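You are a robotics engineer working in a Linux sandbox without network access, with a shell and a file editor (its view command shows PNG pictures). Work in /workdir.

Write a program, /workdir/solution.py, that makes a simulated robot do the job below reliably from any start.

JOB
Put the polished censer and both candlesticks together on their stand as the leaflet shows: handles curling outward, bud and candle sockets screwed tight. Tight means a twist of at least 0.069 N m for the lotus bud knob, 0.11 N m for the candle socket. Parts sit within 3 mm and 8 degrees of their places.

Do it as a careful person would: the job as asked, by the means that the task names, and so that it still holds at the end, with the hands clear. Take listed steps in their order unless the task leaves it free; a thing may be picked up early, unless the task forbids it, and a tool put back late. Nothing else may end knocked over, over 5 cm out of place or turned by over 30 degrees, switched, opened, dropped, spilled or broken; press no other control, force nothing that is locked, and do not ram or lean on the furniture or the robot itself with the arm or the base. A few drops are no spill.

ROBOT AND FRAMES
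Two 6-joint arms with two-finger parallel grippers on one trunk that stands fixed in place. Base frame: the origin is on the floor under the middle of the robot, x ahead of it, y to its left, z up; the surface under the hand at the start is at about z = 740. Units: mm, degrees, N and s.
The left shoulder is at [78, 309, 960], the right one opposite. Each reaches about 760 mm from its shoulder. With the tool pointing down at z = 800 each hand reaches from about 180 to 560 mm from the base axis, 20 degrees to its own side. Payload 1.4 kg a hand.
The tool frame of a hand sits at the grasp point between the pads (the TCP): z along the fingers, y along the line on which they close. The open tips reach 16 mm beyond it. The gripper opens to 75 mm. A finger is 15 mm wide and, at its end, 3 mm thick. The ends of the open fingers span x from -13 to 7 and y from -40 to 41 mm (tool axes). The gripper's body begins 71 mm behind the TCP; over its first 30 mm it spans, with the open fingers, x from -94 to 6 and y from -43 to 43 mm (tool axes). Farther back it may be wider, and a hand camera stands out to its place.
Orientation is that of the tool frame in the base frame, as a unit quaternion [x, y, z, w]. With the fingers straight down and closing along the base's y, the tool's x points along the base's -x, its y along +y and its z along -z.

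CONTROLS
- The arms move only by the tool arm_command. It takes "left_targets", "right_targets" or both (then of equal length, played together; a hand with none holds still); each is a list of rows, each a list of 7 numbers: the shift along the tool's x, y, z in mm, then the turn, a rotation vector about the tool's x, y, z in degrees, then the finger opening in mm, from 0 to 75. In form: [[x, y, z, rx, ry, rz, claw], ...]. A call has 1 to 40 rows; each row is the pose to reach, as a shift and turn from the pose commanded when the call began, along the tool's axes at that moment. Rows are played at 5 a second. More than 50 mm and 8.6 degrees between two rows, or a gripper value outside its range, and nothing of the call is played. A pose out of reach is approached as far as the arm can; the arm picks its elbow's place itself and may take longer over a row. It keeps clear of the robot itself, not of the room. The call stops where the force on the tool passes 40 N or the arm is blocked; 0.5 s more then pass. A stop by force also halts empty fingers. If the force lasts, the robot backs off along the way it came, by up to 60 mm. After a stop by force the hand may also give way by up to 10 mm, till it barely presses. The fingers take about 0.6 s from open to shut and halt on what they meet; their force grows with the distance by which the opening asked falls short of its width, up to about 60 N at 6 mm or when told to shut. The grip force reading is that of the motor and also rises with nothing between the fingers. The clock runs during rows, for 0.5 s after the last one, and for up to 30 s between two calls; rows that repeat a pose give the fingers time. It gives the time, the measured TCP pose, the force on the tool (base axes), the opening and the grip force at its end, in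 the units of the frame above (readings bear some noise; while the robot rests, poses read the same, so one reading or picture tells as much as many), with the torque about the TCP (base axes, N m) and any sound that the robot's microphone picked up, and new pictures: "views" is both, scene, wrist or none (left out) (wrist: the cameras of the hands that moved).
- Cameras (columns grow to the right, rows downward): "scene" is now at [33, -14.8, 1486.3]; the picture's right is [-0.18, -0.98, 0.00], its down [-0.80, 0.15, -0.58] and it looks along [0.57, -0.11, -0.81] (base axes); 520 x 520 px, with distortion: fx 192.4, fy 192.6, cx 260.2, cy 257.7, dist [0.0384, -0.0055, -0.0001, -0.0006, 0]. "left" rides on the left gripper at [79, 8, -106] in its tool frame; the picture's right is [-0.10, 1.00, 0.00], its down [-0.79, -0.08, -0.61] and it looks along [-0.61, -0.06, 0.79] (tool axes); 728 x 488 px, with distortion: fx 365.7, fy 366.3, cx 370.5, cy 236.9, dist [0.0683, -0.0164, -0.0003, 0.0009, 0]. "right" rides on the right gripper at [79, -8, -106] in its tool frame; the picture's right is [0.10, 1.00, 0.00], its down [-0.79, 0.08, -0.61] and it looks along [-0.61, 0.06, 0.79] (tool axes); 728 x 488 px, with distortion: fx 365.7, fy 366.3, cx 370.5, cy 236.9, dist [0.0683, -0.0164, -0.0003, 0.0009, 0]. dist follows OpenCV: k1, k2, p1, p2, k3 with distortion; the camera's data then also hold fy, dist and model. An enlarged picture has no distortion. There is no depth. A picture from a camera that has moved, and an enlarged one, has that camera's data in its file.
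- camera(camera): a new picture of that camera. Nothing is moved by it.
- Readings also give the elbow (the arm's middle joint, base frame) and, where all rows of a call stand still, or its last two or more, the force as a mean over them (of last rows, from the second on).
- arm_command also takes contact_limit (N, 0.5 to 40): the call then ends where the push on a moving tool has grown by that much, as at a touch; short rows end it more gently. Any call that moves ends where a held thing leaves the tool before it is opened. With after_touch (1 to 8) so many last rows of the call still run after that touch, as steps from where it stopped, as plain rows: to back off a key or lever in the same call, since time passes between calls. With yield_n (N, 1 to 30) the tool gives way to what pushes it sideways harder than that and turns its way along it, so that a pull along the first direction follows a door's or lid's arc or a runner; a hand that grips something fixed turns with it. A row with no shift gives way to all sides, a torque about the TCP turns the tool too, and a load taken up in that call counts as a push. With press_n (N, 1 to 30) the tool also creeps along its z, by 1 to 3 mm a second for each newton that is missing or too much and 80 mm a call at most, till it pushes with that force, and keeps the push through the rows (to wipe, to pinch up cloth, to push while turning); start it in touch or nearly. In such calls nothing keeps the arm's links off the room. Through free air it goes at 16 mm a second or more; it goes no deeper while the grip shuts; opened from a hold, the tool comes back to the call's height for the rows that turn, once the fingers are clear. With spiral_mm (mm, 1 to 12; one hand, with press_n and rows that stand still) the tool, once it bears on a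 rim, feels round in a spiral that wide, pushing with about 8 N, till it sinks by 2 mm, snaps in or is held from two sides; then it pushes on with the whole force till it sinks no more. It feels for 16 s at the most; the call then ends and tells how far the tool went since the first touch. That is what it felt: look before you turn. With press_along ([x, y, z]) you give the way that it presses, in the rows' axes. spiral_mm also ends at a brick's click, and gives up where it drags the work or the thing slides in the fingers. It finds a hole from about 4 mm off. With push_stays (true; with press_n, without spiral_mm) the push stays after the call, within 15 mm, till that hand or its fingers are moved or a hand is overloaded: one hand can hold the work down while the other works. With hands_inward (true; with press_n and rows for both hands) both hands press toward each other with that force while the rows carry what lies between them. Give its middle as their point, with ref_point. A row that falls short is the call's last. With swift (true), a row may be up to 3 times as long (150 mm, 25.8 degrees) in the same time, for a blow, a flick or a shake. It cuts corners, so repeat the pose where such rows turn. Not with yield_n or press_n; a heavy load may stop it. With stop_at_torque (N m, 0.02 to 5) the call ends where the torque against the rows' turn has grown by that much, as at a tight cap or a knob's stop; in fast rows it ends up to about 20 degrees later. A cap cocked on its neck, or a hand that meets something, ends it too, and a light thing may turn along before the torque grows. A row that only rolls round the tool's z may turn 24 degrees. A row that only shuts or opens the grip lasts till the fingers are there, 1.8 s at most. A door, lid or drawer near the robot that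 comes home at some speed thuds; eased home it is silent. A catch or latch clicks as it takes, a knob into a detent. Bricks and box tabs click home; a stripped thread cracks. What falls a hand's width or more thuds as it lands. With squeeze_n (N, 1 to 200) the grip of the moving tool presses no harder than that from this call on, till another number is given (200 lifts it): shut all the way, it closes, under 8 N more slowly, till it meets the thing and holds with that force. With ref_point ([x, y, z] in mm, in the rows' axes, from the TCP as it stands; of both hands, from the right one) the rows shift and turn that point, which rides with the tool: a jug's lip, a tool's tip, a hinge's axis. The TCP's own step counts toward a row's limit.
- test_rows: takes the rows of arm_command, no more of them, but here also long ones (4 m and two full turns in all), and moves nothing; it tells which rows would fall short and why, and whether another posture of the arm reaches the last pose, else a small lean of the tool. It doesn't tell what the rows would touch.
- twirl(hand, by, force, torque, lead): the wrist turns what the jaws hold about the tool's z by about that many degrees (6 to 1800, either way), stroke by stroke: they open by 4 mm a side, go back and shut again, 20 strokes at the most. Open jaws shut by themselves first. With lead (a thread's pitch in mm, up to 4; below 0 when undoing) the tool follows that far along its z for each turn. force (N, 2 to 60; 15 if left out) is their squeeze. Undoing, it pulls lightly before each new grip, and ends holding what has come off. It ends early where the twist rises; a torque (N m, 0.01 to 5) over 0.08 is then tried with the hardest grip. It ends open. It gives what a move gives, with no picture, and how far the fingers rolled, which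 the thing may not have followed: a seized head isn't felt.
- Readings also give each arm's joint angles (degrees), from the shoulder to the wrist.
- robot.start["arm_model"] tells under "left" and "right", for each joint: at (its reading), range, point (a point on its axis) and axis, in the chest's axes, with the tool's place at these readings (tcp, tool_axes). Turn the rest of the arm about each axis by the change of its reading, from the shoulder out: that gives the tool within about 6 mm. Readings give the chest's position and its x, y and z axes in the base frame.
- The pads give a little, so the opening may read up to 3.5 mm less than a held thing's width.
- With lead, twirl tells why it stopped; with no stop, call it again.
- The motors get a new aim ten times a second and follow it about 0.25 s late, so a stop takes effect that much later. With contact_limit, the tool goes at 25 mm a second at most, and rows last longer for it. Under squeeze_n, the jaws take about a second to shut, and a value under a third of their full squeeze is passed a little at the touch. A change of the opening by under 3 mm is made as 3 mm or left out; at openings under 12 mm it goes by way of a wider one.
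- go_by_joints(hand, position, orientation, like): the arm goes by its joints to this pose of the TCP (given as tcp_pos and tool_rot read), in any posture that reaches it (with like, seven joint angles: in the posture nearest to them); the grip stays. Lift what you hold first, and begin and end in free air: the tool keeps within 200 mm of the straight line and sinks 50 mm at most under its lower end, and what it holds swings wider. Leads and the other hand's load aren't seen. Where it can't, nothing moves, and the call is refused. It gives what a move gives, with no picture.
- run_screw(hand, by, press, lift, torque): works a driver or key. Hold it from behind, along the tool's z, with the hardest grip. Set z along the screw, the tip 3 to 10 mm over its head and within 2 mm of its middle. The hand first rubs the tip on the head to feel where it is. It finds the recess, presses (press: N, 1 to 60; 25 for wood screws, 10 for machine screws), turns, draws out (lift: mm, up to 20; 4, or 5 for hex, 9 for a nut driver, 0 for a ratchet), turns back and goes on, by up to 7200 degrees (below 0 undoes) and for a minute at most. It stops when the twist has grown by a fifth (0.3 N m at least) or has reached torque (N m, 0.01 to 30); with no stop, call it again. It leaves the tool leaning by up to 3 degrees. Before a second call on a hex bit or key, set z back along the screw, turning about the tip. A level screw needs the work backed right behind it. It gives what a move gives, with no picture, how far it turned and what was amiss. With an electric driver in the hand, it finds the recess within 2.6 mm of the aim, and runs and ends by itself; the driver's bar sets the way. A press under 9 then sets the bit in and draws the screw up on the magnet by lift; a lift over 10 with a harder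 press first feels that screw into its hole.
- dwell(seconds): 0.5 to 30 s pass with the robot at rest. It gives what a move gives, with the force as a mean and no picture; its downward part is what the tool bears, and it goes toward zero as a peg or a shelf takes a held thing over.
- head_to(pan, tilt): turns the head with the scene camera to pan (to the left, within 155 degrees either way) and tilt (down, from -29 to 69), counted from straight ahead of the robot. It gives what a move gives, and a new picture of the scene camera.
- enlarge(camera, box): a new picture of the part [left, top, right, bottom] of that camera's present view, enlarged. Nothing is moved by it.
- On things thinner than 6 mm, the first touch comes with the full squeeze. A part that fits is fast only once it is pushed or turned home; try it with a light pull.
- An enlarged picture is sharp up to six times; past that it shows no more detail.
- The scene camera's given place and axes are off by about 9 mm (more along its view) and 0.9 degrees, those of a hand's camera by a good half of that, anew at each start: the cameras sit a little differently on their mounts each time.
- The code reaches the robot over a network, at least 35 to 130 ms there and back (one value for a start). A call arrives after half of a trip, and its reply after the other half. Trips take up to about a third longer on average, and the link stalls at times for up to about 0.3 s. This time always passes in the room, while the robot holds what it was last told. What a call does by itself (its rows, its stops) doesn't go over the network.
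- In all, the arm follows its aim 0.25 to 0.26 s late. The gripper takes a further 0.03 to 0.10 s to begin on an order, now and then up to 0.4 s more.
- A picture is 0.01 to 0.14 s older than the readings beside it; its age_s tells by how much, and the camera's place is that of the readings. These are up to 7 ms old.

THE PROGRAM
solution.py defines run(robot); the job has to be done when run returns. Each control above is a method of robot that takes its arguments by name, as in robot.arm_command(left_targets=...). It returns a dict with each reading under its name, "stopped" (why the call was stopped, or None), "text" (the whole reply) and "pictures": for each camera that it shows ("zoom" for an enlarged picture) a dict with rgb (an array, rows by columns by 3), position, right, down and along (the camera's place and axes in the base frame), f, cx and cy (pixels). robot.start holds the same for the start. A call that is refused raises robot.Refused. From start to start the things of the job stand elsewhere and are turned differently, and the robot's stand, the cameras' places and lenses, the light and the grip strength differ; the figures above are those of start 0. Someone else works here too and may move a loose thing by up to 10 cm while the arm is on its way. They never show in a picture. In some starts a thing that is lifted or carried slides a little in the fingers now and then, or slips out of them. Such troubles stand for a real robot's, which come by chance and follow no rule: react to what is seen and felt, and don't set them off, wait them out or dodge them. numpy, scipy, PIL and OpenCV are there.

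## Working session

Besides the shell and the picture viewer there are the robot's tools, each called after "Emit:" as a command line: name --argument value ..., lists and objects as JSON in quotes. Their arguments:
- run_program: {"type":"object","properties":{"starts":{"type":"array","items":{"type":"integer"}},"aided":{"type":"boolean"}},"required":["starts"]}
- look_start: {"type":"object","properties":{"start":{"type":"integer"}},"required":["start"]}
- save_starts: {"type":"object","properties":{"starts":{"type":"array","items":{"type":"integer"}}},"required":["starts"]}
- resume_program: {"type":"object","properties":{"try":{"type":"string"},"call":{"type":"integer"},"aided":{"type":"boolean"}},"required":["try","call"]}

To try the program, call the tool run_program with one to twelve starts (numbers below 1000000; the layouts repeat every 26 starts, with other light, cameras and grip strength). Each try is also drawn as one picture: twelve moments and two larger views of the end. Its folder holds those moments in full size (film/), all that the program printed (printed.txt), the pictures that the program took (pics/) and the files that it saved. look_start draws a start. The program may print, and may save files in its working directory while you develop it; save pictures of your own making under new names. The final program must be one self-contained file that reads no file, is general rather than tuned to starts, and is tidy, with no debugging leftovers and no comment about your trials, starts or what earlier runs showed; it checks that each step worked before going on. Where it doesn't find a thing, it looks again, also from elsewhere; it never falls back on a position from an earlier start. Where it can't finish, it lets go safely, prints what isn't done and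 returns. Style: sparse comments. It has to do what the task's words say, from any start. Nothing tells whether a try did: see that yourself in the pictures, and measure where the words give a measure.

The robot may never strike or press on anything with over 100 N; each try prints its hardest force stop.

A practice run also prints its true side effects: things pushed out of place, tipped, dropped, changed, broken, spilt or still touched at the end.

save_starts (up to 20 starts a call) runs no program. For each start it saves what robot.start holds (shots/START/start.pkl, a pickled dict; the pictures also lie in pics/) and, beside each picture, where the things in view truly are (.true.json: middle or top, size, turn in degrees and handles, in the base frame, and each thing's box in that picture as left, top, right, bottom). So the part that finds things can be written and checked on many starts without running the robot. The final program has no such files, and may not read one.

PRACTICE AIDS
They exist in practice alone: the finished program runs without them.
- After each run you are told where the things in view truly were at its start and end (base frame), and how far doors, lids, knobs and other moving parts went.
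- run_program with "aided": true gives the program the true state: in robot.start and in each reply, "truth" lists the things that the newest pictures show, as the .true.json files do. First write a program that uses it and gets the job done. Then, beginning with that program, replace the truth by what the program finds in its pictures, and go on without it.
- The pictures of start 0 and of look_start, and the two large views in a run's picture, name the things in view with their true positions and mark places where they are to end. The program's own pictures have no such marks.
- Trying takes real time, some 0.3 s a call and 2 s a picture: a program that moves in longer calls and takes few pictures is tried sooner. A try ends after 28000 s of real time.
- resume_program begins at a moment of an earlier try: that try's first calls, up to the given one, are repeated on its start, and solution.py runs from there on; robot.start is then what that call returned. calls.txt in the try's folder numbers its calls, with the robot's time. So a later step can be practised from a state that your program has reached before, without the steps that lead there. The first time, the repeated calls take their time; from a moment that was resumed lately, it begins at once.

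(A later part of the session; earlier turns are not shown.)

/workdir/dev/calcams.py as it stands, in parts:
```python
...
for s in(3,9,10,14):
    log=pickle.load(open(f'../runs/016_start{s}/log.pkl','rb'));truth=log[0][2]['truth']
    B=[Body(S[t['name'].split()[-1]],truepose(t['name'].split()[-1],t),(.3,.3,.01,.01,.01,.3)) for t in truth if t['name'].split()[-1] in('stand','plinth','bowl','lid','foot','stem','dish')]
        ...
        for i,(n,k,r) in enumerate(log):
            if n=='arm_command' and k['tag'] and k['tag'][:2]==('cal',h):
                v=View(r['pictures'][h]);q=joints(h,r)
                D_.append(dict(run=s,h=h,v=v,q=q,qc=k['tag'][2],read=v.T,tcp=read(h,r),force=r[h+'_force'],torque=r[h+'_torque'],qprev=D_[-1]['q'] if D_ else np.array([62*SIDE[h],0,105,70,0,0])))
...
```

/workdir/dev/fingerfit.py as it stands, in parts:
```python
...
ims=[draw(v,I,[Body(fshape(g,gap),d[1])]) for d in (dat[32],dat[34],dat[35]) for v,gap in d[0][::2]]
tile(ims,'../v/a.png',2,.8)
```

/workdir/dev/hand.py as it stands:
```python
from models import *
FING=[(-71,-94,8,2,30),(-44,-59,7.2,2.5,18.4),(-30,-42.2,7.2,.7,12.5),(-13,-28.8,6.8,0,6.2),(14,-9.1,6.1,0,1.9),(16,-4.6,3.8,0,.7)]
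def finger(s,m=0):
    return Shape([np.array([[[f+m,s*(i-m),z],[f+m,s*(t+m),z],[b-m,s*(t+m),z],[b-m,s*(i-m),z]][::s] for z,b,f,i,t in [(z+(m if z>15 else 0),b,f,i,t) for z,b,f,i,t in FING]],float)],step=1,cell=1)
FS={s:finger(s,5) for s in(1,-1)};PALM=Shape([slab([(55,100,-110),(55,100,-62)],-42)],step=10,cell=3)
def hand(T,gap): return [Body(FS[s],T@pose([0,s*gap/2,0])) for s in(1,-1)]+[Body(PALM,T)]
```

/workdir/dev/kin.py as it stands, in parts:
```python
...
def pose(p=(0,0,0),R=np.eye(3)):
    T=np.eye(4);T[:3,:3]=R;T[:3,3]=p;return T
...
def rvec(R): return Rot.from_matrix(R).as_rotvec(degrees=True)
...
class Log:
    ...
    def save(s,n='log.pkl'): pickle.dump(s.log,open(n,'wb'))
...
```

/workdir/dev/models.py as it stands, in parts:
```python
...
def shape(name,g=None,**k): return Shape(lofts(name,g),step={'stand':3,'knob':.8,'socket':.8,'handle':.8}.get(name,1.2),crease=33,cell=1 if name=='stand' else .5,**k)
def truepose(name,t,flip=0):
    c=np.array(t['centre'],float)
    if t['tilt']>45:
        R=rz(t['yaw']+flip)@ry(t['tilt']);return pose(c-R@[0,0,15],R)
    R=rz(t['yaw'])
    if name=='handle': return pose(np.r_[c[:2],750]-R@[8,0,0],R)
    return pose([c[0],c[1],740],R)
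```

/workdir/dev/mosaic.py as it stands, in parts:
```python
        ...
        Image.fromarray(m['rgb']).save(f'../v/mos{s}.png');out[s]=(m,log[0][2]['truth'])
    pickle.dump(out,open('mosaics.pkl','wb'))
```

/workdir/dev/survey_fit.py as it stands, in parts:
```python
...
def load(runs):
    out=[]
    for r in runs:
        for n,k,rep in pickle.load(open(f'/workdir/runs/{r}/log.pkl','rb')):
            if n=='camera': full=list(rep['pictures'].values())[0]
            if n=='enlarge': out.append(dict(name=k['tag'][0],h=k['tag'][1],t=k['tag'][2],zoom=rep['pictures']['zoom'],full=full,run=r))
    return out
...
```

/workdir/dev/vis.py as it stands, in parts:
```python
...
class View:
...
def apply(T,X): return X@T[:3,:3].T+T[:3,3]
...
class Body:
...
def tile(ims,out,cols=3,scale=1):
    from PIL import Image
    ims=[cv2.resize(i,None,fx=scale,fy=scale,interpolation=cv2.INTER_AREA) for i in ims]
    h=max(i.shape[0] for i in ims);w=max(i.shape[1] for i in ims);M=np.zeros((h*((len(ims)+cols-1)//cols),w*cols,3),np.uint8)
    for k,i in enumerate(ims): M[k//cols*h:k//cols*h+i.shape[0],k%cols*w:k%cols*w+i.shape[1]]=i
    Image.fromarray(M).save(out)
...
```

Emit:
run_program --starts '[9]' --aided true

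```text
start 9: the program ran to its end; ended at 21 s after 13 calls; force stops 0; side effects: none; picture: runs/021_start9/film.png
truly, at the start (base frame, mm): altar stand middle [406.0, 67.0, 752.0], turned -80.0 degrees; censer plinth middle [584.0, 146.0, 751.0], turned 170.0 degrees; censer bowl middle [325.0, -369.0, 774.0], turned 82.0 degrees; censer lid middle [417.0, -223.0, 758.0], turned -113.0 degrees; censer handle middle [549.0, 364.0, 779.0], turned -1.0 degrees; candlestick foot middle [309.0, 387.0, 794.0], turned -98.0 degrees; candlestick stem middle [408.0, 423.0, 767.0], turned 60.0 degrees; wax dish middle [407.0, 345.0, 746.0], turned -121.0 degrees; censer handle middle [548.0, 308.0, 779.0], turned -1.0 degrees; candlestick foot middle [508.0, -301.0, 794.0], turned -130.0 degrees; candlestick stem middle [681.0, -209.0, 767.0], turned -177.0 degrees; wax dish middle [585.0, -142.0, 746.0], turned -176.0 degrees; lotus bud knob middle [570.0, 63.0, 750.0], turned 43.0 degrees; candle socket middle [288.0, 170.0, 751.0], turned 17.0 degrees; candle socket middle [273.0, -95.0, 751.0], turned -135.0 degrees; handle block middle [539.0, 337.0, 751.0], turned -91.0 degrees
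truly, at the end (base frame, mm): altar stand middle [343.0, 52.0, 752.0], turned -58.0 degrees; censer plinth middle [584.0, 146.0, 751.0], turned 170.0 degrees; censer bowl middle [325.0, -369.0, 774.0], turned 82.0 degrees; censer lid middle [417.0, -223.0, 758.0], turned -113.0 degrees; censer handle middle [549.0, 364.0, 779.0], turned -1.0 degrees; candlestick foot middle [309.0, 387.0, 794.0], turned -98.0 degrees; candlestick stem middle [408.0, 423.0, 767.0], turned 60.0 degrees; wax dish middle [407.0, 345.0, 746.0], turned -121.0 degrees; censer handle middle [548.0, 308.0, 779.0], turned -1.0 degrees; candlestick foot middle [508.0, -301.0, 794.0], turned -130.0 degrees; candlestick stem middle [681.0, -209.0, 767.0], turned -177.0 degrees; wax dish middle [585.0, -142.0, 746.0], turned -176.0 degrees; lotus bud knob middle [570.0, 63.0, 750.0], turned 43.0 degrees; candle socket middle [139.0, 104.0, 57.0], turned 140.0 degrees; candle socket middle [273.0, -95.0, 751.0], turned -135.0 degrees; handle block middle [539.0, 337.0, 751.0], turned -91.0 degrees
[389.3 177.8 774.3]
[387.2 174.4 775.3] [366.03 176.25 764.  ] [5.7, -0.1, 5.9] ['time: 6.8']
[379.1 171.3 776.4] [346.03 172.25 764.  ] [6.7, 1.3, 6.1] ['time: 8.4']
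[364.4 164.8 776.5] [326.03 168.25 764.  ] [7.3, 0.7, 8.1] ['time: 10.0']
[361.2 162.7 777.9] [306.03 164.25 764.  ] [9.4, 3.6, 4.6] ['time: 11.6']
[345.5 153.4 778.3] [286.03 160.25 764.  ] [8.8, 1.6, 4.9] ['time: 13.2']
[327.  146.7 778.4] [266.03 156.25 764.  ] [8.7, 1.8, 6.4] ['time: 14.8']
[311.  140.  778.8] [246.03 152.25 764.  ] [8.4, 2.4, 9.3] ['time: 16.4']
[292.6 132.6 779.4] [226.03 148.25 764.  ] [9.8, 1.9, 3.1] ['time: 18.0']
[272.5 126.2 779.6] [206.03 144.25 764.  ] [10.0, 3.1, 10.5] ['time: 19.6']
[211.5 141.  858.7] [206.03 144.25 864.  ]
```

```bash
cd /workdir
cd dev; cat > chk.py <<'E'
from hand import *
from plot import *
S={n:shape(n) for n in G};M=pickle.load(open('mosaics.pkl','rb'));R=[]
def chroma(rgb):
    L=np.log(cv2.GaussianBlur(rgb.astype(np.float32),(0,0),1)+6);return np.dstack([L[...,0]-L[...,1],L[...,1]-L[...,2],L[...,1]])
def hist(c):
    H=np.histogram2d(c[...,1].ravel(),c[...,0].ravel(),bins=(300,300),range=((-.6,1.6),(-.6,1.)))[0][::-1];im=(255-np.log1p(H)*30).clip(0,255).astype(np.uint8);im=np.dstack([im]*3).copy()
    for v in np.arange(-.4,1.5,.2):
        y=int(300-(v+.6)/2.2*300);x=int((v+.6)/1.6*300);cv2.putText(im,f'{v:.1f}',(0,y+3),0,.3,(255,0,0));cv2.putText(im,f'{v:.1f}',(x-8,297),0,.3,(255,0,0))
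    return im
ims=[hist(chroma(M[s][0]['rgb'])) for s in(0,5,7,9,12,14)]
for s in(3,9,10,14):
    log=pickle.load(open(f'../runs/016_start{s}/log.pkl','rb'))
    for h in SIDE: ims.append(hist(np.array([chroma(r['pictures'][h]['rgb'])[:300:3,::3] for n,k,r in log if n=='arm_command' and k['tag'] and k['tag'][:2]==('cal',h)])))
tile(ims,'../v/a.png',5)
E
OPENBLAS_NUM_THREADS=1 python3 chk.py
```

```text
(no output)
```

View /workdir/v/a.png

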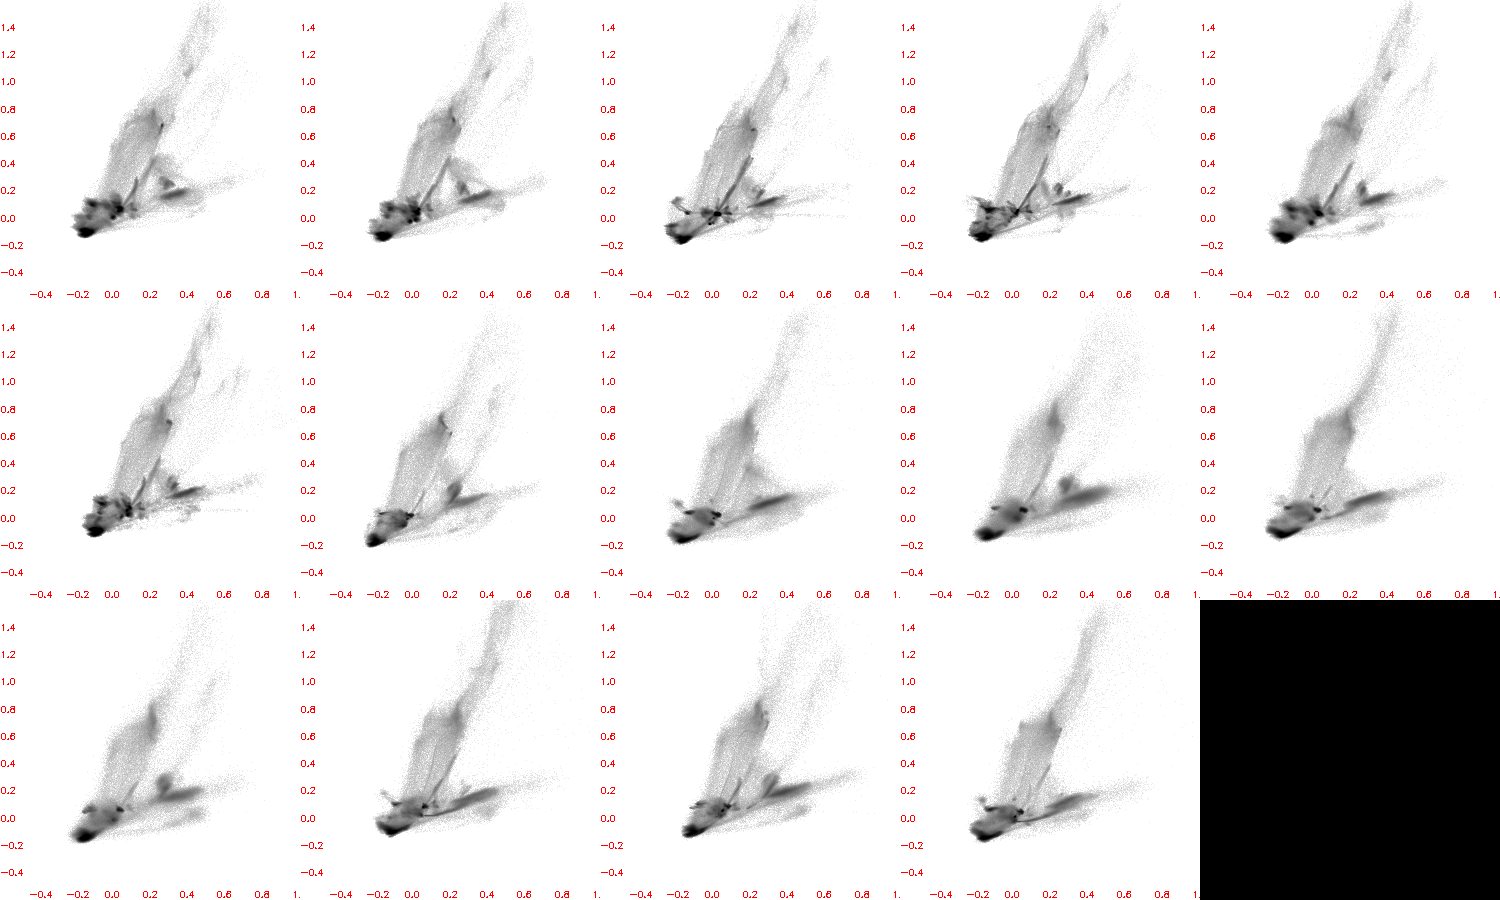

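```bash
cd /workdir/dev; cat > chk.py <<'E'
from hand import *
S={n:shape(n) for n in G};M=pickle.load(open('mosaics.pkl','rb'))
L={3:(855,47,-96),9:(765,134,-87),10:(751,-136,-85),14:(786,58,-95)}
C={3:[(610,155),(1084,187),(606,0),(1098,0)],9:[(494,266),(992,253),(442,0),(998,0)],10:[(826,259),(1316,222),(804,0),(1342,0)],14:[(587,178),(1075,208),(572,0),(1096,0)]}
for s in L:
    m,truth=M[s];v=View(m);B=[Body(S[t['name'].split()[-1]],truepose(t['name'].split()[-1],t),(.3,.3,.01,.01,.01,.3)) for t in truth if t['name'].split()[-1] in('stand','plinth','bowl','lid','foot','stem','dish')]
    Tc,_=fit([v],v.T,(10,10,10,1,1,1),B,reach=(40,24,12,6,3,3),pivot=(0,0,0));print(s,[round(float(b.q),2) for b in B],(Tc-v.T)[:3,3],rvec(Tc[:3,:3]@v.T[:3,:3].T))
    X=inv(pose([*L[s][:2],740],rz(L[s][2])));o=apply(X,Tc[:3,3]);P=[]
    for i,u in enumerate(C[s]):
        d=X[:3,:3]@Tc[:3,:3]@np.r_[(np.array(u)-v.c)/v.f,1]
        P.append(o+d*(-o[2]/d[2] if i<2 else (P[i-2][0]-o[0])/d[0]))
    print(np.array(P).round(0).tolist())
E
OPENBLAS_NUM_THREADS=1 python3 chk.py; cd ..; python3 - <<'E'
from PIL import Image
Image.open('/workdir/runs/016_start9/pics/005_scene.png').crop((130,110,390,290)).resize((1040,720),Image.LANCZOS).save('/workdir/v/a.png')
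E
```

```text
3 [0.88, 0.72, 0.55, 0.74, 0.77, 0.76, 0.69, 0.73, 0.74, 0.75] [11.41  5.34 -2.39] [ 0.4  -0.16 -0.58]
[[-213.0, -90.0, 0.0], [212.0, -92.0, 0.0], [-213.0, -6.0, 101.0], [212.0, 49.0, 86.0]]
9 [0.87, 0.5, 0.58, 0.71, 0.7, 0.69, 0.82, 0.66, 0.62, 0.66] [9.88 0.2  2.69] [-0.68 -0.55  0.06]
[[-211.0, -89.0, 0.0], [210.0, -92.0, 0.0], [-211.0, 16.0, 184.0], [210.0, 5.0, 181.0]]
10 [0.9, 0.73, 0.64, 0.65, 0.74, 0.71, 0.73, 0.71, 0.72, 0.71] [-3.84  0.93  7.96] [ 0.25  0.66 -0.54]
[[-209.0, -91.0, 0.0], [213.0, -93.0, 0.0], [-209.0, 122.0, 94.0], [213.0, 1.0, 155.0]]
14 [0.9, 0.69, 0.63, 0.73, 0.74, 0.81, 0.76, 0.73, 0.7, 0.69] [-9.2   0.65  3.16] [-0.2   1.09 -0.18]
[[-211.0, -93.0, 0.0], [211.0, -91.0, 0.0], [-211.0, -16.0, 124.0], [211.0, 19.0, 126.0]]
```

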